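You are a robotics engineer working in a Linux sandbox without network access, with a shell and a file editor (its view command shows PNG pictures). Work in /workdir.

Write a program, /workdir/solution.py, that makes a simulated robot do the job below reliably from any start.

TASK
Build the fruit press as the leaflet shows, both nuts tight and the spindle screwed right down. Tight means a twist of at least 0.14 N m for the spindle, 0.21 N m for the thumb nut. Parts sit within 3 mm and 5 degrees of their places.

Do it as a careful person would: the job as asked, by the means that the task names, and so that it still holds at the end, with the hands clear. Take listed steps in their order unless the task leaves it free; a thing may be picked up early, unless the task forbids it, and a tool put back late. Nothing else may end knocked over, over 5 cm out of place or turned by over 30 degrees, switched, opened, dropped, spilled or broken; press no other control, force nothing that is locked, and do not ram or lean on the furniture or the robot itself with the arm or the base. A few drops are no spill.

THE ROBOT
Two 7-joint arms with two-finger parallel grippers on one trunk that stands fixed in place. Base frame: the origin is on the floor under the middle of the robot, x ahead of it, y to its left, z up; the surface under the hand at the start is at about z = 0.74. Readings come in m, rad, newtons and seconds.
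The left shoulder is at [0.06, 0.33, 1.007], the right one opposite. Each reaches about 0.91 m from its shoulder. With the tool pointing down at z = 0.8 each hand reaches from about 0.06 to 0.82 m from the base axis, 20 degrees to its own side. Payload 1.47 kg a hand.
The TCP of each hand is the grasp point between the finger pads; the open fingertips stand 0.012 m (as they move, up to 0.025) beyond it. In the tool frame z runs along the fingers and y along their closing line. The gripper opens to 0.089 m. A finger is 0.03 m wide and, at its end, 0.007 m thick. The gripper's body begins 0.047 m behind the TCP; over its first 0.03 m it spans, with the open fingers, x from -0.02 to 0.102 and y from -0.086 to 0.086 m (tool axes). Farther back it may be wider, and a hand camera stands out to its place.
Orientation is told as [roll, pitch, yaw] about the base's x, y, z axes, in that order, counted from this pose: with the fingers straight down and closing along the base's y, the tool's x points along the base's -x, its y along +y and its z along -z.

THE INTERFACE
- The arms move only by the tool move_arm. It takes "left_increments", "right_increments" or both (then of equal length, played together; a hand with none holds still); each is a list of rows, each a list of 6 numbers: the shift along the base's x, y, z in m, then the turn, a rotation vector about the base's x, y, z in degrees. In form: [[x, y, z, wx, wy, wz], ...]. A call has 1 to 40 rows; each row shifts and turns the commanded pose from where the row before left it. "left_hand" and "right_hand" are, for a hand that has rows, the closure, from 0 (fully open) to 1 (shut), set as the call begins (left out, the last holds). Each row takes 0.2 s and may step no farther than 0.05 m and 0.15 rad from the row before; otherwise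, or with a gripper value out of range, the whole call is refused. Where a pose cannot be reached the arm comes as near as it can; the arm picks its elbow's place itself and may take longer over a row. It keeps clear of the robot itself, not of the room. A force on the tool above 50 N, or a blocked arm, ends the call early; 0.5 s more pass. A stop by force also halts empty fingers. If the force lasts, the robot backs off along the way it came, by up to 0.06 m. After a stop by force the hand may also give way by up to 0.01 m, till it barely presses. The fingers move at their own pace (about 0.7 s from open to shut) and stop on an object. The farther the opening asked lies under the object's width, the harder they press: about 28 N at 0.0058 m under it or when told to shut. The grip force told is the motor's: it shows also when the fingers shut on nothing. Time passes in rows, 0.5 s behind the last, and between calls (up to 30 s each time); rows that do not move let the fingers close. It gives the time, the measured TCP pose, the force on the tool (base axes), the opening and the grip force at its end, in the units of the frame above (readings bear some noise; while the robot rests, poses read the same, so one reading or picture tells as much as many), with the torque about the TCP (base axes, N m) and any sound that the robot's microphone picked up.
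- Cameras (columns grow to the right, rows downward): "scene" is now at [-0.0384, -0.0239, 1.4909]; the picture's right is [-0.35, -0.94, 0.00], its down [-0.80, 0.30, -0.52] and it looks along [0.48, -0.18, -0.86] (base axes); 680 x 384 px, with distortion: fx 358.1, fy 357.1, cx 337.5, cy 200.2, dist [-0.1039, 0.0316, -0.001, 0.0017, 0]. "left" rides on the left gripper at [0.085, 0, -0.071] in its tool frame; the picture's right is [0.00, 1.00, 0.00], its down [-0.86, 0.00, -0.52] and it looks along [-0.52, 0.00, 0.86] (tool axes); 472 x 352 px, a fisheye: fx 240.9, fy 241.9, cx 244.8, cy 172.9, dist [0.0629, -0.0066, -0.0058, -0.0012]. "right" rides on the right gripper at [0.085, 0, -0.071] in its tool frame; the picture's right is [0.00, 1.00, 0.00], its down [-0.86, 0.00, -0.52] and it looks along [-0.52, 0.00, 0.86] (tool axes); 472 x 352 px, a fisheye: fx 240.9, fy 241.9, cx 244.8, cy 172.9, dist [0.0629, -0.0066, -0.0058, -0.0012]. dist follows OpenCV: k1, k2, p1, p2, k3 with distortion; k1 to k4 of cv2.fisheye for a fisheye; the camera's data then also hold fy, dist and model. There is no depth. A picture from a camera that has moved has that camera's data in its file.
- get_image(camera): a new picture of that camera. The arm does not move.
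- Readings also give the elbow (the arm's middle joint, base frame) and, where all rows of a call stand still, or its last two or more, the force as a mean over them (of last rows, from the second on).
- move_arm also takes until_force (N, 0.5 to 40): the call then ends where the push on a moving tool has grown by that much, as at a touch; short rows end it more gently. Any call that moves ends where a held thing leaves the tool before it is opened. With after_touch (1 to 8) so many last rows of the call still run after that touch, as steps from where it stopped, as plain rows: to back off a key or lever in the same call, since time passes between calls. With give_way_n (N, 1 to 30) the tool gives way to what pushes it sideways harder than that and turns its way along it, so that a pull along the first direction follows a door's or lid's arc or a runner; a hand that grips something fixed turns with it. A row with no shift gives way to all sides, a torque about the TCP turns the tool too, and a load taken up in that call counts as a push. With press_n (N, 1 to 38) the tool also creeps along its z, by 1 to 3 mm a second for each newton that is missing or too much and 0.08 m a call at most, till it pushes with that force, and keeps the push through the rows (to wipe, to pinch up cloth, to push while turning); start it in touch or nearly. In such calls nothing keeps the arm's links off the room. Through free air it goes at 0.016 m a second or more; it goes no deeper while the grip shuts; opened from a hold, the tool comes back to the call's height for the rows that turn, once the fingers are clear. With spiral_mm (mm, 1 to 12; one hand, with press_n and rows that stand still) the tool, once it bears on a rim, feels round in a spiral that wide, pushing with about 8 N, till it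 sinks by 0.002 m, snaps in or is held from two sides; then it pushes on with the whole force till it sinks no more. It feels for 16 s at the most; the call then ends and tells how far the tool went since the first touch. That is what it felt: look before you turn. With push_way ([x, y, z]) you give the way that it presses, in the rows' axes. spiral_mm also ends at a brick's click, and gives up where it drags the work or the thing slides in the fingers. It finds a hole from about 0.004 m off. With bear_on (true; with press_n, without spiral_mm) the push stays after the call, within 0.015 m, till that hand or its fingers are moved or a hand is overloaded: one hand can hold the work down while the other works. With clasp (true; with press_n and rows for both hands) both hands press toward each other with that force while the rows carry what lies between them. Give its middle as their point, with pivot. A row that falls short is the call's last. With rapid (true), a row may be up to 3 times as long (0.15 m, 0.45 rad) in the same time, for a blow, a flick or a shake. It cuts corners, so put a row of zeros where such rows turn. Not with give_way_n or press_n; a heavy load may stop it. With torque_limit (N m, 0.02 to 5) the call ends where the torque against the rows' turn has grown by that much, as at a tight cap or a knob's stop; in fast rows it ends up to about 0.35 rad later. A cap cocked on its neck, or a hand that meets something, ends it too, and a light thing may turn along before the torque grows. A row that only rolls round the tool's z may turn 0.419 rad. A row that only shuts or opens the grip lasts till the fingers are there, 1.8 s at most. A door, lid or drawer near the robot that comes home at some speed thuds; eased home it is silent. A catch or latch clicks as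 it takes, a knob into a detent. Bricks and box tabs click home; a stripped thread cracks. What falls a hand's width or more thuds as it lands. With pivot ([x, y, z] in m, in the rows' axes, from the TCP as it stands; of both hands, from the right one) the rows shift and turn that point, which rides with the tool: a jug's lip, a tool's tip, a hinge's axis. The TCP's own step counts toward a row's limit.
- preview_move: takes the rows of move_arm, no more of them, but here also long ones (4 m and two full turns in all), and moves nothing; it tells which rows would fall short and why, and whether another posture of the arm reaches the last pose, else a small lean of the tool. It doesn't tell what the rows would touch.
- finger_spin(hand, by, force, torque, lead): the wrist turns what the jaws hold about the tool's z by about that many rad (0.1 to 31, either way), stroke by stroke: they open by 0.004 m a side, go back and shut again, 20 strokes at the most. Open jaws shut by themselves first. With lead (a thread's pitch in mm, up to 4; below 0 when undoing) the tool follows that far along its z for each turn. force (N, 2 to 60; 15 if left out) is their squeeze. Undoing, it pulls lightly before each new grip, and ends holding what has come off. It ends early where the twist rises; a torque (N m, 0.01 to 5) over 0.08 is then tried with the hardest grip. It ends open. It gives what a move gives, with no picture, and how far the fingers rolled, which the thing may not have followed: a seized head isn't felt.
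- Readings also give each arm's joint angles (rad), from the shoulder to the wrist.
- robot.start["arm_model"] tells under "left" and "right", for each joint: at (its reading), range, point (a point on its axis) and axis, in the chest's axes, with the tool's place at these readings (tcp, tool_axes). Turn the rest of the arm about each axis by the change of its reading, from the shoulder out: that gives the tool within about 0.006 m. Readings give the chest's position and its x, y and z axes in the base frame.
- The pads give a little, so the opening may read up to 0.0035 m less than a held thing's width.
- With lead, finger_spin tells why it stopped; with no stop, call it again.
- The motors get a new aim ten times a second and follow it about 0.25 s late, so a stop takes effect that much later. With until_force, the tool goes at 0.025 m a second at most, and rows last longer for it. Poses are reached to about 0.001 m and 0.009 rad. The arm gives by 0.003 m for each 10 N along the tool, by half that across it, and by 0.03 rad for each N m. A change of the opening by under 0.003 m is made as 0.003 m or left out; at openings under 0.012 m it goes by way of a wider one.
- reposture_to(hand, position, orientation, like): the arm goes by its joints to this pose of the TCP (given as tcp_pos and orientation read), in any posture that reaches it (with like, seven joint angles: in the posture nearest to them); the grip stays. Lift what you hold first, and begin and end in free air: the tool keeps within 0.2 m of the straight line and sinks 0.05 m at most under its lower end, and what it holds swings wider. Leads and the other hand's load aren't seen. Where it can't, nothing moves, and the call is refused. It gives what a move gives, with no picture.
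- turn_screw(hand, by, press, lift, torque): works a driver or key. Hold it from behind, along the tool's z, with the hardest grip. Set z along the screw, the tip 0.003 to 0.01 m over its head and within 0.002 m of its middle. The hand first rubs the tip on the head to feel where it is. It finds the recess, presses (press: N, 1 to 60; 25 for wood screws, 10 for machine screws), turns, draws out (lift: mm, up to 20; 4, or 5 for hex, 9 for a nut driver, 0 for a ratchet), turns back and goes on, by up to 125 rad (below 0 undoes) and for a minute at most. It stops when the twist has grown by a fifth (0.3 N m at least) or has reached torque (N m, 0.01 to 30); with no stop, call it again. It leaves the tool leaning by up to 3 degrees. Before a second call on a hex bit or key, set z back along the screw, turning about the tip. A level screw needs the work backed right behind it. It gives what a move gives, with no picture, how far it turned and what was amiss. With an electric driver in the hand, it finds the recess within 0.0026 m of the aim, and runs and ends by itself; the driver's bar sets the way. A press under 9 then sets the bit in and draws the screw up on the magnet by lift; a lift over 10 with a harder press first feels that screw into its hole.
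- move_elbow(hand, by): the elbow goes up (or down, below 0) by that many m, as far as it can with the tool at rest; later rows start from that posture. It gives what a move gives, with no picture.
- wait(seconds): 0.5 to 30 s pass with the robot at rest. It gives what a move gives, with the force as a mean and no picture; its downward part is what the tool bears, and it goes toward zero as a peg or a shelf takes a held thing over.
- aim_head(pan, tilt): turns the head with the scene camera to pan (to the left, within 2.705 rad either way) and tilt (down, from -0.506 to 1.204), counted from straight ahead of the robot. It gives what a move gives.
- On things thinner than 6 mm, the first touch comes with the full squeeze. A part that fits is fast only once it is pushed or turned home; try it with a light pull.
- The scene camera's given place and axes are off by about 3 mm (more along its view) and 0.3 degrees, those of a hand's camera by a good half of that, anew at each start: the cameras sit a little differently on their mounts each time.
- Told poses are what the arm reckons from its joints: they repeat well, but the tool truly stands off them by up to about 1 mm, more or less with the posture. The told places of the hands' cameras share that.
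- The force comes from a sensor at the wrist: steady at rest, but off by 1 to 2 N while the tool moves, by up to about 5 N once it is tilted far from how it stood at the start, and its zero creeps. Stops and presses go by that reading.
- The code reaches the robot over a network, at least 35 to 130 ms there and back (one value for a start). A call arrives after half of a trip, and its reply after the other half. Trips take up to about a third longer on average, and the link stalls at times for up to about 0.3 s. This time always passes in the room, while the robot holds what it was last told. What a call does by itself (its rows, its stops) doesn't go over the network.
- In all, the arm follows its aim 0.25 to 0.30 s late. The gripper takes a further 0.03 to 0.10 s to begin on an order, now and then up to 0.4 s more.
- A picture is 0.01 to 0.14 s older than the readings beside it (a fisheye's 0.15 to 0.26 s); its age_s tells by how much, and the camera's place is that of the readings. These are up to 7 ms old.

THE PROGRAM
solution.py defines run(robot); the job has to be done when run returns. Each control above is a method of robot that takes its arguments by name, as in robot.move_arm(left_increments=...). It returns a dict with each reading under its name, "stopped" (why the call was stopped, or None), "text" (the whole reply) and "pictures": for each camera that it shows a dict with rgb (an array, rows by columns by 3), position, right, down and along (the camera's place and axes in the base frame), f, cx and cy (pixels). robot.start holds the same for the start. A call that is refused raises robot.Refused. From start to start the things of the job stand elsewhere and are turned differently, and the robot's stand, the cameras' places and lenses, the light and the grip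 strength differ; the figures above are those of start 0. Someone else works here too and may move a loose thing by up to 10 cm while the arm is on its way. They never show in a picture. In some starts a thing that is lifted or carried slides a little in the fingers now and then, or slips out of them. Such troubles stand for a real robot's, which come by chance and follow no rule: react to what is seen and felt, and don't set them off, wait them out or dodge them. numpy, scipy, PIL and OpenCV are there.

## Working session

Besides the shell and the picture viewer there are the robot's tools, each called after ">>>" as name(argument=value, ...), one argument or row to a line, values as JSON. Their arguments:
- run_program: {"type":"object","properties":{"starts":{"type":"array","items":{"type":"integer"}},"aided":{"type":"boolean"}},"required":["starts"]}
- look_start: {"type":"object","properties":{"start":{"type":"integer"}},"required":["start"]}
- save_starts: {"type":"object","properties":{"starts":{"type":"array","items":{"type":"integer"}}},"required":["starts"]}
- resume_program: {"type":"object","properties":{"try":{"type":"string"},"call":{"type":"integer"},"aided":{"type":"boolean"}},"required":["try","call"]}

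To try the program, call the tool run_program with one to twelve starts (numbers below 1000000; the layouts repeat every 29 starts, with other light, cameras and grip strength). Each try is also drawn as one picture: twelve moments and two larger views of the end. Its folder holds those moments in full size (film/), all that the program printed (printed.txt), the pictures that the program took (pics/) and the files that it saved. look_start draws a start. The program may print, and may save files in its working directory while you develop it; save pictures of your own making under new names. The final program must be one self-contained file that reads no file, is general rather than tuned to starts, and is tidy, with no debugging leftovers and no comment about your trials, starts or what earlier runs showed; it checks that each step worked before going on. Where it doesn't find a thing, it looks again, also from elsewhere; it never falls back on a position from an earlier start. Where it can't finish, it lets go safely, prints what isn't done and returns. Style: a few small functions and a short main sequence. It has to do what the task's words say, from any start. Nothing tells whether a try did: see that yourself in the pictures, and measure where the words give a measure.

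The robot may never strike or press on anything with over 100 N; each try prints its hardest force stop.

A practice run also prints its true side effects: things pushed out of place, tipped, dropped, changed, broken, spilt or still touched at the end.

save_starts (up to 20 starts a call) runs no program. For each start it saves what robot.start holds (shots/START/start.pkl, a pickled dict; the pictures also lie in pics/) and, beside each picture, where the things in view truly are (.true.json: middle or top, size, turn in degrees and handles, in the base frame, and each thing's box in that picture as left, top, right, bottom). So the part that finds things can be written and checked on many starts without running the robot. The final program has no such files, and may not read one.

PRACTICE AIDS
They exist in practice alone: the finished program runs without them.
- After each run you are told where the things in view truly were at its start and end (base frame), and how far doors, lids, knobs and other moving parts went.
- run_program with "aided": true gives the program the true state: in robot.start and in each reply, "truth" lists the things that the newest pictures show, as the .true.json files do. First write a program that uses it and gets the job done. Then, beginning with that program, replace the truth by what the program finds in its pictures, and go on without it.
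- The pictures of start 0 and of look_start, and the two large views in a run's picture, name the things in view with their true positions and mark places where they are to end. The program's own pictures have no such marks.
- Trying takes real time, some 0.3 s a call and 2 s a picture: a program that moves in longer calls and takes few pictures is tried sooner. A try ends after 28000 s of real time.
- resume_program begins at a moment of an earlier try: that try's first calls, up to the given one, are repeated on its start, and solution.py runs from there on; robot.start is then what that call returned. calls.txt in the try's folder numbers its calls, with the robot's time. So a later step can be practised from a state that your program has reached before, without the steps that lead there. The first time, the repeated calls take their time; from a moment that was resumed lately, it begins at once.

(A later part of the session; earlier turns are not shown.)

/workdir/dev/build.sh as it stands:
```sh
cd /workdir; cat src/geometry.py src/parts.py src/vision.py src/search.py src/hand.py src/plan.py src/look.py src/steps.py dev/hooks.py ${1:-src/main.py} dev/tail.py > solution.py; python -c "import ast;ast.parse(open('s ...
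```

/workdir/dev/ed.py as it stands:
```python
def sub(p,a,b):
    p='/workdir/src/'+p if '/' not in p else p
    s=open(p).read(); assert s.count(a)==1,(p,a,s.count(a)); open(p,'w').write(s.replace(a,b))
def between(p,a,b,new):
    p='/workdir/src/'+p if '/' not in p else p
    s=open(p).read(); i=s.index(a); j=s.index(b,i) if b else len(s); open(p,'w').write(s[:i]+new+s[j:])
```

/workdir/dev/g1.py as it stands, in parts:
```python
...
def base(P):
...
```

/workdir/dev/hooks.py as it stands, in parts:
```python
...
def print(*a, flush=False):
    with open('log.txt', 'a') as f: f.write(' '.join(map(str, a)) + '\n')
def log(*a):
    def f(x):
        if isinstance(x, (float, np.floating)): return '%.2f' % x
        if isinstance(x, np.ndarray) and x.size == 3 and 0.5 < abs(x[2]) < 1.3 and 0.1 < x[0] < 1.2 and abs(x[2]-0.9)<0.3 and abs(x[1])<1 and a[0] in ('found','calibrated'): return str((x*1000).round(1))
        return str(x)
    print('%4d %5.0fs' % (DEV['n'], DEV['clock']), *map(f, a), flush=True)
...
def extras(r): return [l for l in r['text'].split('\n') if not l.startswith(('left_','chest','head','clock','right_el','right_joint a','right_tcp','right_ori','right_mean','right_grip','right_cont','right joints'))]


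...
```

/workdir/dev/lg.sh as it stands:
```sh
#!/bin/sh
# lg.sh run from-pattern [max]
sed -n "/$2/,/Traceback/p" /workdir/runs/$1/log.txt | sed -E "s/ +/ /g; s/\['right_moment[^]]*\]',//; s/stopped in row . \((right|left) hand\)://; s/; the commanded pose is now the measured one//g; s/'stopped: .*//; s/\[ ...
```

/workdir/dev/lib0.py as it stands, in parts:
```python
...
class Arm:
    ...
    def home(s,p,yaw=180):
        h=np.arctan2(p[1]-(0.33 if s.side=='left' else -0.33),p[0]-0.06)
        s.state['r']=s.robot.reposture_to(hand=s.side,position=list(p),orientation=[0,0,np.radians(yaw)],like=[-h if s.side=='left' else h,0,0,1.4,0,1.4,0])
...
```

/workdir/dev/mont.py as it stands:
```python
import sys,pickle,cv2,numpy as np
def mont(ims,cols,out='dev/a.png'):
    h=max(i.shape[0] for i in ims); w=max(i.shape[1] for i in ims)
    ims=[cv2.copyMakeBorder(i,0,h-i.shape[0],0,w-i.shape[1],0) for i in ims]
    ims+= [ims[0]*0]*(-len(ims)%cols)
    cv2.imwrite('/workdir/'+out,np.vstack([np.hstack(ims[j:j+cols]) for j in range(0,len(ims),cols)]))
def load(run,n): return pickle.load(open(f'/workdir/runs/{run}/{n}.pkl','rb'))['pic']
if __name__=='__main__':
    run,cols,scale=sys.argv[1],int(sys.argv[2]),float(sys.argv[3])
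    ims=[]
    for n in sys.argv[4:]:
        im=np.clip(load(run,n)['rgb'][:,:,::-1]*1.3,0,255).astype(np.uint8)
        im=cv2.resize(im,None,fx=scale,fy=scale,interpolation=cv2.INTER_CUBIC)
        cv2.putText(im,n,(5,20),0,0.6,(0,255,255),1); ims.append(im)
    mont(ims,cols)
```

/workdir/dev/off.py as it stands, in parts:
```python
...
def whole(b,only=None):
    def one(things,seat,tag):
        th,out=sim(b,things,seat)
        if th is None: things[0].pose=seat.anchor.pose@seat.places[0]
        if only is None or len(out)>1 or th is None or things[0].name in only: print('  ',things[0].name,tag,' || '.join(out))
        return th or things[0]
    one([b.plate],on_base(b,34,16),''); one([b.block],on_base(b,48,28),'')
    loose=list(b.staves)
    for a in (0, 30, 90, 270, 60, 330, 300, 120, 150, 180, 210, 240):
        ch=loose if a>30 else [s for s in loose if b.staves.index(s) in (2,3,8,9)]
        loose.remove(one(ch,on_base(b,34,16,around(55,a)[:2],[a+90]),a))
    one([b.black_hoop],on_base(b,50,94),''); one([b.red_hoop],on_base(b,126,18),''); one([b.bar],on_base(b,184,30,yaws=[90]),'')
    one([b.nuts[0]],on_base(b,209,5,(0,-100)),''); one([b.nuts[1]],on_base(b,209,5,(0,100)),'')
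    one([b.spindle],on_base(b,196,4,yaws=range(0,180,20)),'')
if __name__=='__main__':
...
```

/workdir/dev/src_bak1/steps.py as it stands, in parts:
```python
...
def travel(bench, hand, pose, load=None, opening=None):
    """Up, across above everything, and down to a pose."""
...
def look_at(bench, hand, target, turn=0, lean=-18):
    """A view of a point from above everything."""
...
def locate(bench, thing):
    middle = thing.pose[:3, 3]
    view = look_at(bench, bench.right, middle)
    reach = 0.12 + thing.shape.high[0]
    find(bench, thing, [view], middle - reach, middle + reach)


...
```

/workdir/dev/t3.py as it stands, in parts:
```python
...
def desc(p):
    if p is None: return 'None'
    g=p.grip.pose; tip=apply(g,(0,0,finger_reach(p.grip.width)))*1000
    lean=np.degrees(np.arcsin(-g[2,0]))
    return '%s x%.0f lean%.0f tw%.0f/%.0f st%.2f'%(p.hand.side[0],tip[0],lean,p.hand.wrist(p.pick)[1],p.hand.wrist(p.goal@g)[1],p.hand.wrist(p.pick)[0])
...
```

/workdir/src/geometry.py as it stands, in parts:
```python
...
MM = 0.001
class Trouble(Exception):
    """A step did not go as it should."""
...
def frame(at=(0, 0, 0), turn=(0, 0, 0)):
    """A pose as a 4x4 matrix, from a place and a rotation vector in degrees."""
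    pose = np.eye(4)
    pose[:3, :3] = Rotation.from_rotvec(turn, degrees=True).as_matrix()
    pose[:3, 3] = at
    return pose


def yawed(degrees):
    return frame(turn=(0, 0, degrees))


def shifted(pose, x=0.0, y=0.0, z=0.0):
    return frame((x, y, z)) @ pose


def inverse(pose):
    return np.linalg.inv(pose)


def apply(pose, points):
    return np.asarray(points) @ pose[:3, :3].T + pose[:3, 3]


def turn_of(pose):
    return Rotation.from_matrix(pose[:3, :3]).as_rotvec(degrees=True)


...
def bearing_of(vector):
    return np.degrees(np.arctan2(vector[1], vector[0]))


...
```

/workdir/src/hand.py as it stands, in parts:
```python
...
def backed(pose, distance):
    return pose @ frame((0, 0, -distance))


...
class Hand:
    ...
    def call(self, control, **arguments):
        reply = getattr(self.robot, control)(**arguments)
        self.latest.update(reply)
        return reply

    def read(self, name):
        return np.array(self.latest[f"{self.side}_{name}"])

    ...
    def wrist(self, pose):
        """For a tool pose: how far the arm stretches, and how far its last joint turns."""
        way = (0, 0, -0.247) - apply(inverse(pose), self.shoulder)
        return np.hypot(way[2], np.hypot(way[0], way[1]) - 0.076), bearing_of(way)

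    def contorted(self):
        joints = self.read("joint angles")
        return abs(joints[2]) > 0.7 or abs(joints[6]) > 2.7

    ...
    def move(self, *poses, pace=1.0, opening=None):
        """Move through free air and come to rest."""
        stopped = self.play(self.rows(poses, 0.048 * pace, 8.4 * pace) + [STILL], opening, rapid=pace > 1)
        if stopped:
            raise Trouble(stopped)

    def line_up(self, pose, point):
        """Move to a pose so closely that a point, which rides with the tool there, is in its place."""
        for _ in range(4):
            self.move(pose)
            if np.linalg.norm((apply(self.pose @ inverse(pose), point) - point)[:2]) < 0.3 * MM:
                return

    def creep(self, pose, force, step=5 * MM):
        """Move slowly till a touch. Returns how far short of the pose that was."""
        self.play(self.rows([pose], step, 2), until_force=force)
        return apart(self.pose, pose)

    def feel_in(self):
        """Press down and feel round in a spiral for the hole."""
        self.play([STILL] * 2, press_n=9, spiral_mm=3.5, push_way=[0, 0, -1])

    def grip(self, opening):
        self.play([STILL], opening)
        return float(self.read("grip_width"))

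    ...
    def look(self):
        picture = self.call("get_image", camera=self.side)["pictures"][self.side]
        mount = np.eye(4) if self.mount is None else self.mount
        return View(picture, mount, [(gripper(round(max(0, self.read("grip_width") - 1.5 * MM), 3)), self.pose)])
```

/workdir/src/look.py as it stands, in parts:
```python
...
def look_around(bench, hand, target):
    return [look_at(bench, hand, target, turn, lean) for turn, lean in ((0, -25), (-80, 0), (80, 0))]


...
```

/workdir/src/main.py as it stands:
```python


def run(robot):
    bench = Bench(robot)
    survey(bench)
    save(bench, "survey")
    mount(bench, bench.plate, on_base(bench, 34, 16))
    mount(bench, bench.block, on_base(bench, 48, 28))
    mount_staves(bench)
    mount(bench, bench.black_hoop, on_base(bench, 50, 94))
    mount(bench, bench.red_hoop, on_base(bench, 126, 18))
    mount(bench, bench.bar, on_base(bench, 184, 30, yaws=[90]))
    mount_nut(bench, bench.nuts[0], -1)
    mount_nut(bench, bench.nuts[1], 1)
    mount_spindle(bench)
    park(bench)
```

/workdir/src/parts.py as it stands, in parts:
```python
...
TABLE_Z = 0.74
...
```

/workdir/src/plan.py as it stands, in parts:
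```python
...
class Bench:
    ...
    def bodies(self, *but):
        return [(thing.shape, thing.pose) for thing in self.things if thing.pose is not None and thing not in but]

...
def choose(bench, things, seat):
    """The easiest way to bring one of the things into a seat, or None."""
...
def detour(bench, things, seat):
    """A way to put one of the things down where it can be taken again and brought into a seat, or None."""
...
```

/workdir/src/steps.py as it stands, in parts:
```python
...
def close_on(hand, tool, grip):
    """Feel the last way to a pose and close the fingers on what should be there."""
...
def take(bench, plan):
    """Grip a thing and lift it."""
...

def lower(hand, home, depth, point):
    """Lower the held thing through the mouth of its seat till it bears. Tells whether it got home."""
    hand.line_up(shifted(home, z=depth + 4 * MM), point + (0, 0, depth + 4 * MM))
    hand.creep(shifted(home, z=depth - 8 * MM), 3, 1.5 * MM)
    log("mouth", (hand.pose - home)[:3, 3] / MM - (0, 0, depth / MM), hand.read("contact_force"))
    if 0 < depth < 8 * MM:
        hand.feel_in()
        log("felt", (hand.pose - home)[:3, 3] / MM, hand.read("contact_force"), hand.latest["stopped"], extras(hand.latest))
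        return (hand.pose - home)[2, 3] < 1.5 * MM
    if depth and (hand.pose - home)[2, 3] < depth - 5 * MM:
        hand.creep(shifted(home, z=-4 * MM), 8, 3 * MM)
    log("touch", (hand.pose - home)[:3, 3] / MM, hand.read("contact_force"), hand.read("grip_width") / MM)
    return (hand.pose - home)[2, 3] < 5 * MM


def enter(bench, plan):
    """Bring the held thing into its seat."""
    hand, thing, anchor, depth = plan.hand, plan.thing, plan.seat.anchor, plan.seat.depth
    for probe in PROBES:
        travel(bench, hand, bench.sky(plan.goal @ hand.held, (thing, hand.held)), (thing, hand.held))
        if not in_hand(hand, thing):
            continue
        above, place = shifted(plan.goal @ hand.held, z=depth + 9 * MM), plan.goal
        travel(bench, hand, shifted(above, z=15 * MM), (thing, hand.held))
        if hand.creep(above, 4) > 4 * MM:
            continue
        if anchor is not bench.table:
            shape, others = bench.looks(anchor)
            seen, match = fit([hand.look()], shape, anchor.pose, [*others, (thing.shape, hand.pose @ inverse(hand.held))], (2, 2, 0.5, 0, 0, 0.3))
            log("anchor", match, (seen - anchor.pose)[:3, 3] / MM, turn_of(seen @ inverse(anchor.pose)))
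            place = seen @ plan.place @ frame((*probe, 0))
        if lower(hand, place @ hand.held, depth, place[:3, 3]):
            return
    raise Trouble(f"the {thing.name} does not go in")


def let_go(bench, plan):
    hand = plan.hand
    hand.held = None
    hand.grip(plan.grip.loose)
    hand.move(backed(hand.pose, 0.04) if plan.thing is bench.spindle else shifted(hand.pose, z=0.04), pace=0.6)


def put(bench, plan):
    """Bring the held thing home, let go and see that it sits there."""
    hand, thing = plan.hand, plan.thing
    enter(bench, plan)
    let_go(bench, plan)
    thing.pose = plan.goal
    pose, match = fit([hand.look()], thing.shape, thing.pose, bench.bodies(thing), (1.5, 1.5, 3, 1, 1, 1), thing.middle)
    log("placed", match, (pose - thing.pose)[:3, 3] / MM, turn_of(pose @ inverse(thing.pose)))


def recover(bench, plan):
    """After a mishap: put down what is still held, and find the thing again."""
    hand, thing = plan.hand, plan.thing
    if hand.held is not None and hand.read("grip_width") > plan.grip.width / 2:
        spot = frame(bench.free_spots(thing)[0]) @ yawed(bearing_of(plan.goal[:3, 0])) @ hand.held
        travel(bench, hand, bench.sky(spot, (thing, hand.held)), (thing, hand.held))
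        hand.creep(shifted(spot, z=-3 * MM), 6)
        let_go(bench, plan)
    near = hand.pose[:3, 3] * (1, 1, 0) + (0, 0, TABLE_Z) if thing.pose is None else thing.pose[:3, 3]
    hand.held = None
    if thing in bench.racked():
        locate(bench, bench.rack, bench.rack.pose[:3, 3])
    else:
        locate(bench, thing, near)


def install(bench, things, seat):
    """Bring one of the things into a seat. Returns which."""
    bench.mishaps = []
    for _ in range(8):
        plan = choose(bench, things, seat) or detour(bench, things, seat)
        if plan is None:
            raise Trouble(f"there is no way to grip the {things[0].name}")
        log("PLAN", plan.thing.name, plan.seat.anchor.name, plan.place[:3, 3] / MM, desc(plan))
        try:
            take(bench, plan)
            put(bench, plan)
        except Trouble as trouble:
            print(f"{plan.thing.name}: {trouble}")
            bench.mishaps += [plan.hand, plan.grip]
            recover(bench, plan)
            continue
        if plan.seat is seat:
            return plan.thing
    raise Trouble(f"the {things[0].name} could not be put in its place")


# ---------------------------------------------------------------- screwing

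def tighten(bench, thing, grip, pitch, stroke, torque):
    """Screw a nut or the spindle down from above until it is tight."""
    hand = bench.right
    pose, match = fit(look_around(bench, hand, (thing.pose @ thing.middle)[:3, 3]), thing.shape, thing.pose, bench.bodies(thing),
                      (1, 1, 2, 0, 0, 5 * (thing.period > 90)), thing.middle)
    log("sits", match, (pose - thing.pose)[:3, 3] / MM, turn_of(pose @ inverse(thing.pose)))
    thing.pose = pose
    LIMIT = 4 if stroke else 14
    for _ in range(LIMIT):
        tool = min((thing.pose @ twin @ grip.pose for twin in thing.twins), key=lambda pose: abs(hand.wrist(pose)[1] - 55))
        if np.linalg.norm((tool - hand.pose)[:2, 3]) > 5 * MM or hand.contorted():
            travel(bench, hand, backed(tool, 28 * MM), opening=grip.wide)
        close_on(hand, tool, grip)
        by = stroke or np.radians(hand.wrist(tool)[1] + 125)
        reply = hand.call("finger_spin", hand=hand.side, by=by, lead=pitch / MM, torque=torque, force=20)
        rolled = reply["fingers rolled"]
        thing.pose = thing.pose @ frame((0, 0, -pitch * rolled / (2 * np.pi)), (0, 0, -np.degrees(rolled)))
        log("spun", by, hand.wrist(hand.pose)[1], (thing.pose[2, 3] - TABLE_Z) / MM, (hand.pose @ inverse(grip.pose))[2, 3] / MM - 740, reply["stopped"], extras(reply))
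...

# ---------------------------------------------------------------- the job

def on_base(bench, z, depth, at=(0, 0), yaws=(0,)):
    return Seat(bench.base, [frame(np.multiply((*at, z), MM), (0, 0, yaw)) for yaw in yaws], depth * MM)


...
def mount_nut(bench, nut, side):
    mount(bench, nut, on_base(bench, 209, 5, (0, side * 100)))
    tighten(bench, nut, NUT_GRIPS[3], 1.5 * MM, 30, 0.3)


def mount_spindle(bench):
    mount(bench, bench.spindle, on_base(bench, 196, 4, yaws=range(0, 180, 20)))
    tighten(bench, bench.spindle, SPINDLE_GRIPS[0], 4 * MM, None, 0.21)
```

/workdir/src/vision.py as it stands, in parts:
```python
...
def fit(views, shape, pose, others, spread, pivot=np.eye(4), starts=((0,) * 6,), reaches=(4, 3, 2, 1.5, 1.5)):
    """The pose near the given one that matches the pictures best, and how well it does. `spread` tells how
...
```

```bash
cd /workdir; sed -n '272,296p' runs/022_start5/trace.txt | cut -c1-420; cat runs/022_start5/printed.txt | tail -20; for s in 7 8; do sh dev/lg.sh 022_start$s "PLAN thumb" 70 170; done
```

```text
272 702.1 move_arm {'right_increments': 2, 'rapid': False} -> [0.4824, -0.1298, 0.9778] F[1.2, -2.5, -2.9] M[0.2, 0.27, -0.26] w0.0135 q[-0.061, 0.731, 0.25, 1.267, 0.578, 2.072, 0.756]  [("right joints allow a turn about the tool's z of", [2.443, -4.887])]
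273 703.1 move_arm {'right_increments': 2, 'rapid': False} -> [0.4827, -0.1307, 0.9774] F[1.1, -2.3, -2.8] M[0.18, 0.26, -0.23] w0.0135 q[-0.063, 0.719, 0.248, 1.283, 0.578, 2.059, 0.752]  [("right joints allow a turn about the tool's z of", [2.443, -4.887])]
274 704.5 move_arm {'right_increments': 8, 'until_force': 3} -> [0.4832, -0.1294, 0.9739] F[3.6, 0.8, -5.1] M[0.17, 0.21, -0.28] w0.0135 q[-0.061, 0.724, 0.246, 1.285, 0.578, 2.051, 0.75] stopped in row 4 (right hand): the force on the tool changed by as much as was asked; the commanded pose now lies on the row's line, as far along as the tool got [("right joints allow a turn about the tool's z of", [2.443, -4.887])]
275 719.1 move_arm {'right_increments': 2, 'press_n': 9, 'spiral_mm': 3.5, 'push_way': [0, 0, -1]} -> [0.4852, -0.1288, 0.9723] F[0.2, -2.6, -0.4] M[0.22, 0.28, -0.23] w0.0135 q[-0.045, 0.806, 0.26, 1.175, 0.562, 2.129, 0.764] stopped in row 2 (right hand): it sank and bears again, or is held from two sides; the commanded pose is now the measured one [("right joints allow a turn about the tool's z of", [2.443, -4.887
276 721.5 move_arm {'right_increments': 9, 'rapid': False} -> [0.4837, -0.1298, 1.0415] F[1.3, -2.5, -2.6] M[0.19, 0.25, -0.24] w0.0135 q[-0.073, 0.691, 0.267, 1.164, 0.634, 2.178, 0.859]  [("right joints allow a turn about the tool's z of", [2.269, -5.061])]
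277 721.5 get_image {'camera': 'right'} -> None FNone MNone wNone qNone  [('taken', '')]
278 722.6 move_arm {'right_increments': 2, 'rapid': False} -> [0.4494, -0.1213, 1.041] F[1.2, -2.3, -2.5] M[0.16, 0.22, -0.24] w0.0135 q[-0.077, 0.546, 0.267, 1.389, 0.642, 2.105, 0.806]  [("right joints allow a turn about the tool's z of", [2.269, -5.236])]
279 722.6 get_image {'camera': 'right'} -> None FNone MNone wNone qNone  [('taken', '')]
280 723.8 move_arm {'right_increments': 2, 'rapid': False} -> [0.4696, -0.1615, 1.0414] F[1.1, -2.4, -2.4] M[0.16, 0.21, -0.25] w0.0135 q[-0.122, 0.618, 0.246, 1.271, 0.6, 2.19, 0.782]  [("right joints allow a turn about the tool's z of", [2.443, -5.236])]
281 723.8 get_image {'camera': 'right'} -> None FNone MNone wNone qNone  [('taken', '')]
282 726.6 move_arm {'right_increments': 9, 'rapid': False} -> [0.4857, -0.1308, 0.9984] F[1.3, -2.4, -2.5] M[0.16, 0.22, -0.22] w0.0135 q[-0.084, 0.731, 0.248, 1.246, 0.646, 2.114, 0.806]  [("right joints allow a turn about the tool's z of", [2.443, -5.061])]
283 728.2 move_arm {'right_increments': 4, 'until_force': 4} -> [0.4865, -0.133, 0.9833] F[0.9, -2.4, -1.6] M[0.11, 0.11, -0.25] w0.0135 q[-0.084, 0.74, 0.243, 1.267, 0.628, 2.086, 0.771]  [("right joints allow a turn about the tool's z of", [2.443, -4.887])]
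284 728.2 get_image {'camera': 'right'} -> None FNone MNone wNone qNone  [('taken', '')]
285 729.3 move_arm {'right_increments': 2, 'rapid': False} -> [0.4854, -0.132, 0.9769] F[1.3, -2.5, -2.5] M[0.17, 0.22, -0.25] w0.0135 q[-0.08, 0.745, 0.241, 1.278, 0.627, 2.077, 0.766]  [("right joints allow a turn about the tool's z of", [2.443, -4.887])]
286 730.3 move_arm {'right_increments': 2, 'rapid': False} -> [0.4859, -0.1334, 0.9776] F[1.2, -2.4, -2.4] M[0.19, 0.24, -0.26] w0.0135 q[-0.084, 0.752, 0.243, 1.269, 0.628, 2.087, 0.77]  [("right joints allow a turn about the tool's z of", [2.443, -4.887])]
287 731.3 move_arm {'right_increments': 2, 'rapid': False} -> [0.4859, -0.1332, 0.9778] F[1.5, -2.1, -1.9] M[0.22, 0.28, -0.25] w0.0135 q[-0.082, 0.745, 0.241, 1.274, 0.625, 2.08, 0.766]  [("right joints allow a turn about the tool's z of", [2.443, -4.887])]
288 732.3 move_arm {'right_increments': 2, 'rapid': False} -> [0.4848, -0.1329, 0.9775] F[1.1, -2.5, -2.6] M[0.18, 0.23, -0.27] w0.0135 q[-0.082, 0.742, 0.241, 1.281, 0.625, 2.077, 0.764]  [("right joints allow a turn about the tool's z of", [2.443, -4.887])]
289 733.6 move_arm {'right_increments': 8, 'until_force': 3} -> [0.485, -0.1312, 0.9746] F[1.3, -1.6, -1.0] M[0.11, 0.32, -0.31] w0.0135 q[-0.079, 0.749, 0.241, 1.281, 0.625, 2.072, 0.764] stopped in row 4 (right hand): the force on the tool changed by as much as was asked; the commanded pose now lies on the row's line, as far along as the tool got [("right joints allow a turn about the tool's z of", [2.443, -4.887])
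290 750.8 move_arm {'right_increments': 2, 'press_n': 9, 'spiral_mm': 3.5, 'push_way': [0, 0, -1]} -> [0.4882, -0.1328, 0.9723] F[-1.0, -2.8, 3.5] M[0.23, 0.43, -0.22] w0.0135 q[-0.08, 0.78, 0.246, 1.244, 0.625, 2.094, 0.766]  [("right joints allow a turn about the tool's z of", [2.443, -4.887]), ('the right tool went since the first touch', [0.0031, -0.0015, -0.0021])]
291 752.0 move_arm {'right_increments': 9, 'rapid': False} -> [0.4884, -0.134, 0.9762] F[4.4, -1.5, -3.5] M[0.3, 0.28, -0.34] w0.0135 q[-0.08, 0.761, 0.237, 1.257, 0.63, 2.089, 0.799] stopped in row 4 (right hand): the force on the tool passed its limit at 53 N (the readings are from after the stop); the commanded pose is now the measured one [("right joints allow a turn about the tool's z of", [2.443, -4.887]), ('st
292 753.2 move_arm {'right_increments': 15, 'rapid': False} -> [0.4889, -0.1346, 0.9766] F[4.5, -1.8, -6.5] M[0.27, 0.2, -0.3] w0.0135 q[-0.079, 0.749, 0.23, 1.269, 0.628, 2.077, 0.813] stopped in row 3 (right hand): the force on the tool passed its limit at 55 N (the readings are from after the stop); the commanded pose is now the measured one [("right joints allow a turn about the tool's z of", [2.443, -5.061]), ('
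CRASH Trouble('stopped in row 3 (right hand): the force on the tool passed its limit at 55 N (the readings are from after the stop); the commanded pose is now the measured one')
 107 189s PLAN thumb nut base [0. -100. 209.] r x0 z4 lean0 c0.0 tw-4/-2 st0.16
 109 191s hover thumb nut 0.82 [0.44 -0.21 0.] [0. 0. 0.]
 115 198s gripped 0.84 30.10 [0.3 -0.3 0.1]
 122 207s in hand thumb nut 0.85 foot [0.68 1.16 -1.16] [-0.03 0.51 0.01] 
 125 211s anchor 0.72 [-0.13 0.33 -0.8] [0. 0. -0.06]
 130 218s mouth [0.31 0.21 -4.69] [0.1 0.2 0.1]
 131 225s felt [0.31 0.11 -0.59] [0.8 0.3 0.1]  it sank and bears again, or is held from two sides  'the right tool went since the first touch: [0.0, 0.0, -0.0006]', 'sto
 134 227s placed 0.82 [0.31 0.49 -0.59] [-0.09 -0.08 0.01]
 134 227s SAVED thumb_nut
 140 237s sits 0.71 [-0.04 0.16 -1.35] [0. 0. -0.]
 147 246s gripped 0.65 29.60 [1.2 -0.5 0.]
 148 312s spun 30 147.55 201.51 202.00 None  'fingers rolled: 20.42', 'strokes: 7']
 150 313s now 0.74 [0.02 0.06 0.46] [0. 0. 0.]
 158 327s gripped 0.45 29.60 [1.4 -0.3 -0.1]
 159 398s spun 30 -62.59 197.78 198.80 the twist at the wrist rose to the torque asked for  'fingers rolled: 17.558', 'strokes: 8', 
 161 398s now 0.82 [0.34 -0.25 1.52] [0. 0. 0.]
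 163 402s found thumb nut 1.30+0.87 [276.24 -576.64 749.] t0 0.36+0.44 [170.94 -696.67 749.] t0
 163 402s PLAN thumb nut base [0. 100. 209.] r x0 z4 lean0 c0.0 tw4/4 st0.25
 165 404s hover thumb nut 0.79 [-0.05 0.53 0.] [0. 0. 0.]
 168 408s gripped 0.80 29.60 [0.6 -0.1 0.]
 175 418s in hand thumb nut 0.72 foot [1.31 0.88 -0.67] [-0.56 0.12 0.02] 
 178 422s anchor 0.67 [0.56 -0.13 0.66] [0. 0. -0.12]
 183 429s mouth [0.06 0.18 -1.75] [-0.1 -0.3 -0.5]
 184 431s felt [-0.94 0.58 -2.15] [1. 0.4 0.3]  it sank and bears again, or is held from two sides  'the right tool went since the first touch: [-0.0007, -0.0001, -0.0052
 187 434s placed 0.78 [0.11 0.65 -0.79] [-0.01 0.04 0.]
 187 434s SAVED thumb_nut
 195 447s sits 0.65 [-0.25 0.07 -0.1] [0. 0. -0.]
 202 457s gripped 0.30 29.60 [2.8 0.1 0.4]
 203 520s spun 30 -151.16 203.05 203.30 None  'fingers rolled: 19.199', 'strokes: 7']
 205 521s now 0.71 [-0.04 -0.14 0.05] [0. 0. 0.]
 211 534s gripped 0.94 29.60 [3.2 0.7 -0.4]
 212 604s spun 30 -73.68 198.66 199.10 the twist at the wrist rose to the torque asked for  'fingers rolled: 18.605', 'strokes: 8', 
 214 605s now 0.84 [0.46 0.19 0.55] [0. 0. 0.]
 216 609s found spindle 0.73+0.71 [400.67 -384.03 749.87] t89 0.71+0.72 [400.58 -384.15 750.1] t89
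 222 621s found spindle 0.76+0.68 [400.54 -384.01 751.13] t89 0.74+0.67 [400.5 -384.04 751.22] t90
 222 621s PLAN spindle base [0. 0. 196.] r x0 z11 lean-64 c3.0 tw11/82 st0.38
 226 632s hover spindle 0.67 [-0.06 0.75 1.36] [-2.39 1.76 -0.5]
 232 639s gripped 0.59 13.60 [1.1 0.1 -2.]
 239 650s in hand spindle 0.75 foot [-0.02 -0.02 -2.38] [-2.14 -0.32 -3.4] 
 242 654s anchor 0.52 [-3.43 -1.84 -0.03] [0. 0. 0.01]
 245 658s mouth [0.48 0.33 1.42] [0.3 1.1 -4.7]
 246 667s felt [3.88 2.83 1.22] [-0.3 0.3 -3.9]  it sank and bears again, or is held from two sides  'the right tool went since the first touch: [0.0035, 0.0027, -0.0043]
 249 670s placed 0.43 [-1. 2.24 0.62] [1.27 1.77 -2.5]
 249 670s SAVED spindle
 257 684s sits 0.38 [0.51 0.44 3.18] [0. 0. -1.03]
 262 692s gripped 0.66 24.00 [0.3 -3.8 -0.1]
 263 699s spun 1.63 -124.87 196.88 196.98 None  'fingers rolled: 1.623', 'strokes: 2']
 265 700s now 0.43 [0.23 0.19 -0.67] [0. 0. 0.58]
 271 712s gripped 0.66 23.70 [0.9 -0.6 -0.5]
 272 720s spun 3.15 -124.62 194.21 193.98 None  'fingers rolled: 3.142', 'strokes: 2']
 274 721s now 0.39 [0.27 0.3 0.72] [0. 0. 0.94]
 278 730s gripped 0.30 23.70 [2. -0.6 -0.7]
 279 738s spun 3.15 -124.90 192.94 193.28 None  'fingers rolled: 3.142', 'strokes: 2']
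 281 739s now 0.44 [0.4 0.32 -0.35] [0. 0. 0.09]
 284 748s gripped 0.55 23.70 [0.1 -0.8 -0.7]
 285 756s spun 3.15 -125.19 190.58 190.98 None  'fingers rolled: 3.142', 'strokes: 2']
 287 757s now 0.45 [0.31 0.23 -0.28] [0. 0. -2.33]
 293 768s gripped 0.95 23.70 [0.6 -0.5 -0.9]
 294 777s spun 3.15 -124.61 188.31 188.98 None  'fingers rolled: 3.142', 'strokes: 2']
 296 778s now 0.43 [0.17 0.2 0.53] [0. 0. 0.44]
 302 789s gripped 0.34 23.70 [1.7 -0.3 -0.4]
 303 797s spun 3.15 -124.60 186.84 187.08 None  'fingers rolled: 3.142', 'strokes: 2']
 305 798s now 0.41 [0.28 0.52 0.44] [0. 0. 0.26]
 311 809s gripped 0.53 23.70 [3.3 -0.4 -1.1]
 312 817s spun 3.14 -124.95 185.28 185.68 None  'fingers rolled: 3.142', 'strokes: 2']
 314 818s now 0.42 [0.37 0.21 -0.31] [0. 0. -1.3]
 320 830s gripped 0.46 23.70 [2.9 -0.4 -1.]
 321 838s spun 3.14 -125.17 182.97 182.78 None  'fingers rolled: 3.142', 'strokes: 2']
 323 839s now 0.42 [0.2 0.44 -0.7] [0. 0. -0.76]
 329 850s gripped 0.55 23.70 [3.3 -0.3 -0.9]
 330   864s spun 3.14 -36.34 181.57 181.38 the twist at the wrist rose to the torque asked for ['right_moment: [0.03, 0.14, 0.04]', 'fingers rolled: 1
 332   865s now 0.48 [-0.27  0.54 -0.01] [ 0.    0.   -0.59]
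 112 197s PLAN thumb nut base [0. -100. 209.] r x0 z4 lean0 c0.0 tw-1/7 st0.23
 114 199s hover thumb nut 0.85 [0.63 -1.08 0.] [0. 0. 0.]
 118 204s gripped 0.53 29.70 [0. 0.4 -0.1]
 125 213s in hand thumb nut 0.85 foot [-0.57 -0.82 1.09] [0.62 -0.02 -0.] 
 128 217s anchor 0.76 [0.33 0.34 -0.47] [0. 0. 0.03]
 133 224s mouth [0.76 -0.14 -4.73] [0.3 0. 0.2]
 134 241s felt [1.56 -0.04 -1.53] [10.6 -2.1 3.5] None  'the right tool went since the first touch: [0.0007, 0.0, -0.002]']
 137 244s placed 0.80 [1.13 0.35 -0.93] [-0.08 -0.25 0.]
 137 244s SAVED thumb_nut
 143 254s sits 0.67 [0.7 0.15 -0.3] [0. 0. 0.]
 150 264s gripped 0.70 29.70 [1.9 -0.9 -0.2]
 151 327s spun 30 -147.99 203.92 205.70 None  'fingers rolled: 19.199', 'strokes: 7']
 153 328s now 0.71 [-0.15 -0.22 0.98] [0. 0. 0.]
 159 340s gripped 0.40 29.70 [2.2 -0.7 1.1]
 160 404s spun 30 -148.26 200.27 202.50 None  'fingers rolled: 19.373', 'strokes: 7']
 162 405s now 0.68 [0.26 -0.58 0.8] [0. 0. 0.]
 168 417s gripped 0.58 30.00 [3.6 -0.5 0.]
 169 455s spun 30 26.89 199.93 200.80 the twist at the wrist rose to the torque asked for  'fingers rolled: 4.8', 'strokes: 5', 
 171 456s now 0.77 [0.28 -0.04 0.33] [0. 0. -0.]
 173 460s found thumb nut 1.39+0.94 [456.61 -523.78 749.] t0 0.28+0.41 [397.58 -391.8 749.] t0
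 173 460s PLAN thumb nut base [0. 100. 209.] r x0 z4 lean0 c0.0 tw-4/0 st0.37
 175 462s hover thumb nut 0.87 [0.21 -0.34 0.] [0. 0. 0.]
 178 466s gripped 0.50 29.70 [-0.4 0.2 -0.2]
 185 475s in hand thumb nut 0.88 foot [-0.41 -0.48 0.43] [0.07 0.24 -0.01] 
 188 479s anchor 0.69 [-0.45 -0.23 0.08] [0. 0. -0.07]
 191 484s mouth [0.8 0.07 -5.66] [-0.2 -0.1 -0.3]
 192 491s felt [-0.4 -0.43 -1.16] [-1.1 0.3 -0.3]  it sank and bears again, or is held from two sides  'the right tool went since the first touch: [-0.0009, -0.0005, -0.0
 195 493s placed 0.83 [0.35 -0.37 -1.19] [-0.05 -0.07 -0.]
 195 493s SAVED thumb_nut
 201 503s sits 0.65 [-0.03 -0.57 0.38] [0. 0. 0.]
 208 512s gripped 0.33 30.00 [2.5 0.3 -0.2]
 209 576s spun 30 -149.65 204.56 205.50 None  'fingers rolled: 19.373', 'strokes: 7']
 211 578s now 0.71 [0.48 -0.31 -0.54] [0. 0. 0.]
 217 590s gripped 0.37 29.20 [3.3 2.4 -0.3]
 218 661s spun 30 -60.98 199.57 199.70 the twist at the wrist rose to the torque asked for  'fingers rolled: 18.588', 'strokes: 8', 
 220 662s now 0.84 [0.35 0.44 0.38] [0. 0. 0.]
 222 665s found spindle 0.72+0.79 [491.27 -360.95 749.87] t86 0.72+0.77 [491.34 -361. 749.92] t87
 228 678s found spindle 0.74+0.72 [491.41 -360.97 750.38] t87 0.73+0.72 [491.37 -360.94 750.64] t87
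 228 678s PLAN spindle base [0. 0. 196.] r x0 z11 lean64 c3.0 tw67/-76 st0.30
 232 691s hover spindle 0.61 [0.54 -0.73 0.74] [1.18 -0.03 -0.23]
 238 698s gripped 0.57 13.50 [0.7 1.2 2.1]
 245 710s in hand spindle 0.74 foot [-1.41 -3.41 -0.97] [-7.99 0.22 0.68] 
 248 715s anchor 0.90 [1.3 -1.83 -0.55] [0. 0. -0.05]
 253 720s mouth [0.06 0.15 3.49] [-0.7 0.5 -0.3]
 254 735s felt [2.36 0.15 -1.31] [-0.6 0.2 0.8]  it sank and bears again, or is held from two sides  'the right tool went since the first touch: [0.0024, 0.0, -0.0088]', 
 257 737s placed 0.71 [2.31 -0.12 2.79] [-0.44 -0.72 -1.16]
 257 737s SAVED spindle
 263 750s sits 0.54 [-0.08 -0.1 3.2] [0. 0. -0.53]
 269 758s gripped 0.58 24.00 [-0.4 0. -0.1]
 270 766s spun 2.53 -125.78 197.39 197.08 None  'fingers rolled: 2.531', 'strokes: 2']
 272 767s now 0.50 [0.87 0.64 1.08] [0. 0. -0.05]
 279 780s gripped 0.77 24.00 [3.9 0.1 -0.5]
 280 788s spun 3.14 -125.21 196.47 197.08 None  'fingers rolled: 3.142', 'strokes: 2']
 282 789s now 0.56 [1.38 0.66 0.2] [0. 0. 1.22]
 285 798s gripped 0.62 24.00 [2.3 0. -0.4]
 286 806s spun 3.14 -125.37 194.67 194.88 None  'fingers rolled: 3.142', 'strokes: 2']
 288 807s now 0.55 [1.02 0.59 -1.65] [0. 0. 0.24]
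 295 819s gripped 0.54 24.00 [3.8 0.4 -0.1]
 296 828s spun 3.14 -125.45 191.02 191.08 None  'fingers rolled: 3.142', 'strokes: 2']
 298 829s now 0.50 [0.93 0.66 1.49] [0. 0. 0.69]
 303 839s gripped 0.39 24.00 [3.7 0.2 -0.1]
 304 847s spun 3.14 -125.25 190.51 190.68 None  'fingers rolled: 3.142', 'strokes: 2']
 306 848s now 0.55 [1.21 0.62 -0.2] [0. 0. 1.77]
 310 858s gripped 0.19 24.00 [2.5 0.1 -0.6]
 311 866s spun 3.14 -125.63 188.32 188.68 None  'fingers rolled: 3.142', 'strokes: 2']
 313 867s now 0.55 [1.18 0.84 -0.18] [0. 0. 2.3]
 319 878s gripped 1.13 24.00 [2.5 0.8 -0.2]
 320 886s spun 3.14 -125.30 186.14 187.18 None  'fingers rolled: 3.142', 'strokes: 2']
 322 888s now 0.55 [0.97 0.65 0.09] [0. 0. 1.5]
 329 900s gripped 0.82 24.00 [3. -0.1 -0.3]
 340   936s spun 3.14 6.98 183.38 183.98 the twist at the wrist rose to the torque asked for ['right_moment: [-0.04, -0.08, -0.01]', 'fingers rolled: 
 342   937s now 0.74 [-0.56  0.22 -2.19] [ 0.    0.   -4.05]
```

```bash
cd /workdir; cat dev/common.py; python dev/fits.py 022_start7 3 420 249 265 323 332 r265 r332 && echo ok
```

```text
import sys,pickle,json,glob,time
sys.path.insert(0,'/workdir/dev')
from mont import mont,load
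import os
for f in ['geometry','parts','vision','search','hand','plan','look','steps']:
    if os.path.exists(f'/workdir/src/{f}.py'): exec(compile(open(f'/workdir/src/{f}.py').read(),f'/workdir/src/{f}.py','exec'))
np.set_printoptions(precision=4,suppress=True,linewidth=170)
def start(i): return pickle.load(open(f'/workdir/shots/{i}/start.pkl','rb'))
def truth(i):
    th={}
    for c in ['scene','left','right']:
        for t in json.load(open(f'/workdir/shots/{i}/pics/000_{c}.true.json'))['things']: th[(t['name'],tuple(t['centre']))]=t
    return list(th.values())
def yaw(T): return np.degrees(np.arctan2(T[1,0],T[0,0]))
def draw(v,things,others=(),pad=14,step=2*MM,box=None,size=None,scale=3,name='',full=False,gain=1.3):
    pts=[v.project(apply(pose,v.outline(shape,pose,[*others,*[t for t in things if t[1] is not pose]],step)[0])) for shape,pose in things]
    pts=np.vstack(pts) if pts else np.zeros((0,2))
    h,w=v.image.shape[:2]
    if len(pts)==0 or full: lo,hi=np.array([0,0]),np.array([w,h])
    else: lo=np.maximum(pts.min(0)-pad,0).astype(int); hi=np.minimum(pts.max(0)+pad,(w,h)).astype(int)
    if box is not None: lo,hi=np.array(box[:2]),np.array(box[2:])
    if size: scale=size/max(hi-lo)
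    im=np.clip(v.lens['rgb'][lo[1]:hi[1],lo[0]:hi[0],::-1]*float(gain),0,255).astype(np.uint8)
    im=cv2.resize(im,None,fx=scale,fy=scale,interpolation=cv2.INTER_CUBIC)
    for p in (pts-lo+.5)*scale-.5: cv2.circle(im,tuple(np.round(p*16).astype(int)),10 if scale>1.5 else 4,(0,255,0),-1,cv2.LINE_AA,4)
    cv2.putText(im,name,(3,14),0,0.5,(0,255,255),1)
    return im
def survey_views(s):
    d=glob.glob(f'/workdir/runs/*_start{s}/survey.pkl')[0]
    return [View(pic,np.eye(4),[(gripper(FULL_OPENING),tool)]) for pic,tool,j in pickle.load(open(d,'rb'))]
ok
```

View /workdir/dev/a.png

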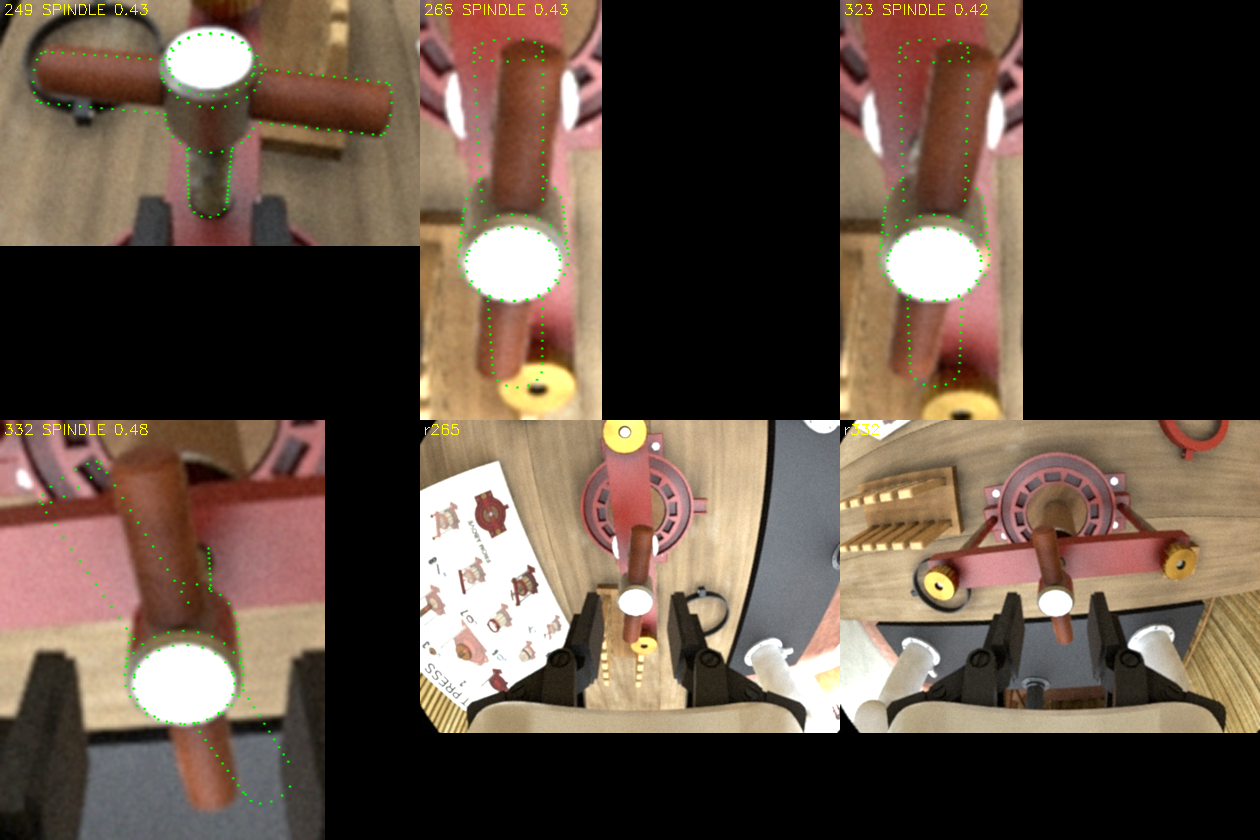

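```bash
cd /workdir; cp -r src dev/src_022; python - <<'E'
import sys; sys.path.insert(0,'dev')
from ed import *
between('steps.py','def lower(','def enter(','''def lower(hand, home, depth, point):
    """Lower the held thing through the mouth of its seat till it bears. Tells whether it got home."""
    hand.line_up(shifted(home, z=depth + 4 * MM), point + (0, 0, depth + 4 * MM))
    hand.creep(shifted(home, z=depth - 8 * MM), 3, 1.5 * MM)
    log("mouth", (hand.pose - home)[:3, 3] / MM - (0, 0, depth / MM), hand.read("contact_force"))
    if 0 < depth < 8 * MM:
        hand.feel_in()
        log("felt", (hand.pose - home)[:3, 3] / MM, hand.read("contact_force"), hand.latest["stopped"], extras(hand.latest))
        short = hand.creep(shifted(hand.pose, z=8 * MM), 6, 2 * MM)
        log("pulled", short / MM, hand.read("contact_force"), hand.latest["stopped"])
        if short > 3 * MM:
            return True
        hand.creep(shifted(home, z=depth - 8 * MM), 3, 1.5 * MM)
        hand.feel_in()
        log("felt again", (hand.pose - home)[:3, 3] / MM, hand.read("contact_force"), hand.latest["stopped"], extras(hand.latest))
        return (hand.pose - home)[2, 3] < 1.5 * MM or hand.creep(shifted(hand.pose, z=8 * MM), 6, 2 * MM) > 3 * MM
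    if depth and (hand.pose - home)[2, 3] < depth - 5 * MM:
        hand.creep(shifted(home, z=-4 * MM), 8, 3 * MM)
    log("touch", (hand.pose - home)[:3, 3] / MM, hand.read("contact_force"), hand.read("grip_width") / MM)
    return (hand.pose - home)[2, 3] < 5 * MM


''')
between('steps.py','def put(','def recover(','''def inspect(bench, hand, thing):
    """Measure a thing where it was left: from where the hand is and, if in doubt, from all round."""
    views, turns = [hand.look()], (0, -6, 6, -12, 12, -18, 18) if thing is bench.spindle else (0,)
    for doubt in (False, True):
        views += look_around(bench, hand, (thing.pose @ thing.middle)[:3, 3]) if doubt else []
        pose, match = fit(views, thing.shape, thing.pose, bench.bodies(thing), (1.5, 1.5, 3, 1, 1, 2), thing.middle,
                          [(0, 0, 0, 0, 0, turn) for turn in turns])
        log("sits", thing.name, match, (pose - thing.pose)[:3, 3] / MM, turn_of(pose @ inverse(thing.pose)))
        if match > 0.45:
            return pose
    raise Trouble(f"the {thing.name} is not as it was left")


def put(bench, plan):
    """Bring the held thing home, let go and see that it sits there."""
    enter(bench, plan)
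    let_go(bench, plan)
    plan.thing.pose = plan.goal
    pose = inspect(bench, plan.hand, plan.thing)
    if plan.thing is bench.spindle:
        plan.thing.pose = plan.goal @ yawed(turn_of(inverse(plan.goal) @ pose)[2])


''')
between('steps.py','def install(',None,'''def install(bench, things, seat):
    """Bring one of the things into a seat. Returns which."""
    bench.mishaps, failed = [], None
    for _ in range(10):
        if failed:
            recover(bench, failed)
        plan, failed = choose(bench, things, seat) or detour(bench, things, seat), None
        if plan is None:
            raise Trouble(f"there is no way to grip the {things[0].name}")
        log("PLAN", plan.thing.name, plan.seat.anchor.name, plan.place[:3, 3] / MM, desc(plan))
        try:
            take(bench, plan)
            put(bench, plan)
            if plan.seat is seat:
                return plan.thing
        except Trouble as trouble:
            print(f"{plan.thing.name}: {trouble}")
            bench.mishaps, failed = [*bench.mishaps, plan.hand, plan.grip], plan
    raise Trouble(f"the {things[0].name} could not be put in its place")


# ---------------------------------------------------------------- screwing

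def tighten(bench, thing, grip, pitch, stroke, torque, height):
    """Screw a nut or the spindle down from above until it is tight at its height over the base."""
    hand = bench.right
    look_at(bench, hand, (thing.pose @ thing.middle)[:3, 3])
    axis = thing.pose[:2, 3]
    for _ in range(16):
        tool = min((thing.pose @ twin @ grip.pose for twin in thing.twins), key=lambda pose: abs(hand.wrist(pose)[1] - 55))
        if np.linalg.norm((tool - hand.pose)[:2, 3]) > 5 * MM or hand.contorted():
            travel(bench, hand, backed(tool, 28 * MM), opening=grip.wide)
        close_on(hand, tool, grip)
        by = stroke or np.radians(hand.wrist(tool)[1] + 125)
        reply = hand.call("finger_spin", hand=hand.side, by=by, lead=pitch / MM, torque=torque, force=20)
        left = hand.pose @ inverse(grip.pose)
        thing.pose = frame((*axis, left[2, 3]), (0, 0, bearing_of(left[:3, 0])))
        log("spun", by, hand.wrist(hand.pose)[1], (thing.pose[2, 3] - TABLE_Z) / MM, reply["stopped"], extras(reply))
        hand.move(backed(hand.pose, 28 * MM), opening=grip.wide)
        seen = inspect(bench, hand, thing)
        thing.pose = frame((*axis, seen[2, 3]), (0, 0, bearing_of(seen[:3, 0])))
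        if reply["stopped"] and (seen - bench.base.pose)[2, 3] < height + 4 * MM:
            return
    raise Trouble(f"the {thing.name} does not get tight")
''')
sub('main.py','1.5 * MM, 30, 0.3)','1.5 * MM, 30, 0.3, 199 * MM)')
sub('main.py','4 * MM, None, 0.21)','4 * MM, None, 0.21, 181 * MM)')
sub('main.py','on_base(bench, 196, 4, yaws','on_base(bench, 198, 2, yaws')
sub('steps.py','''    look_at(bench, hand, (thing.pose @ thing.middle)[:3, 3])
    axis = thing.pose[:2, 3]
''','''    thing.pose, match = fit(look_around(bench, hand, (thing.pose @ thing.middle)[:3, 3]), thing.shape, thing.pose, bench.bodies(thing),
                            (1, 1, 2, 0, 0, 5 * (thing.period > 90)), thing.middle)
    axis = thing.pose[:2, 3]
    log("axis", match, apply(inverse(bench.base.pose), thing.pose[:3, 3]) / MM)
''')
E
cat src/main.py | head -5; sed -n '/^# -* the job/,$p' src/steps.py | head; sh dev/build.sh; grep -n "def mount\|def on_base" src/*.py
```

```text
def run(robot):
    bench = Bench(robot)
    survey(bench)Traceback (most recent call last):
  File "<stdin>", line 95, in <module>
  File "/workdir/dev/ed.py", line 3, in sub
    s=open(p).read(); assert s.count(a)==1,(p,a,s.count(a)); open(p,'w').write(s.replace(a,b))
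                             ^^^^^^^^^^^^^
AssertionError: ('/workdir/src/main.py', '1.5 * MM, 30, 0.3)', 0)
```

```bash
cd /workdir; python - <<'E'
import sys; sys.path.insert(0,'dev')
from ed import *
old=open('dev/src_022/steps.py').read()
job=old[old.index('\n\n# ---------------------------------------------------------------- the job'):]
open('src/steps.py','a').write(job)
sub('steps.py','1.5 * MM, 30, 0.3)','1.5 * MM, 30, 0.3, 199 * MM)')
sub('steps.py','4 * MM, None, 0.21)','4 * MM, None, 0.21, 181 * MM)')
sub('steps.py','on_base(bench, 196, 4, yaws','on_base(bench, 198, 2, yaws')
sub('steps.py','''    look_at(bench, hand, (thing.pose @ thing.middle)[:3, 3])
    axis = thing.pose[:2, 3]
''','''    thing.pose, match = fit(look_around(bench, hand, (thing.pose @ thing.middle)[:3, 3]), thing.shape, thing.pose, bench.bodies(thing),
                            (1, 1, 2, 0, 0, 5 * (thing.period > 90)), thing.middle)
    axis = thing.pose[:2, 3]
    log("axis", match, apply(inverse(bench.base.pose), thing.pose[:3, 3]) / MM)
''')
sub('steps.py','''    locate(bench, bench.rack, bench.rack.pose[:3, 3])
    for angle''','''    locate(bench, bench.rack, bench.rack.pose[:3, 3])
    for angle''')
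E
sed -i 's/on_base(b,196,4,/on_base(b,198,2,/' dev/off.py
sh dev/build.sh; tail -45 src/steps.py | head -30
```

```text
            travel(bench, hand, backed(tool, 28 * MM), opening=grip.wide)
        close_on(hand, tool, grip)
        by = stroke or np.radians(hand.wrist(tool)[1] + 125)
        reply = hand.call("finger_spin", hand=hand.side, by=by, lead=pitch / MM, torque=torque, force=20)
        left = hand.pose @ inverse(grip.pose)
        thing.pose = frame((*axis, left[2, 3]), (0, 0, bearing_of(left[:3, 0])))
        log("spun", by, hand.wrist(hand.pose)[1], (thing.pose[2, 3] - TABLE_Z) / MM, reply["stopped"], extras(reply))
        hand.move(backed(hand.pose, 28 * MM), opening=grip.wide)
        seen = inspect(bench, hand, thing)
        thing.pose = frame((*axis, seen[2, 3]), (0, 0, bearing_of(seen[:3, 0])))
        if reply["stopped"] and (seen - bench.base.pose)[2, 3] < height + 4 * MM:
            return
    raise Trouble(f"the {thing.name} does not get tight")


# ---------------------------------------------------------------- the job

def on_base(bench, z, depth, at=(0, 0), yaws=(0,)):
    return Seat(bench.base, [frame(np.multiply((*at, z), MM), (0, 0, yaw)) for yaw in yaws], depth * MM)


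def mount(bench, thing, seat):
    locate(bench, thing, thing.pose[:3, 3])
    install(bench, [thing], seat)
    save(bench, thing.name.replace(" ", "_"))


def mount_staves(bench):
    """The slots by the posts take a stave held by its edges, so two end staves are freed first."""
    loose = list(bench.staves)
```

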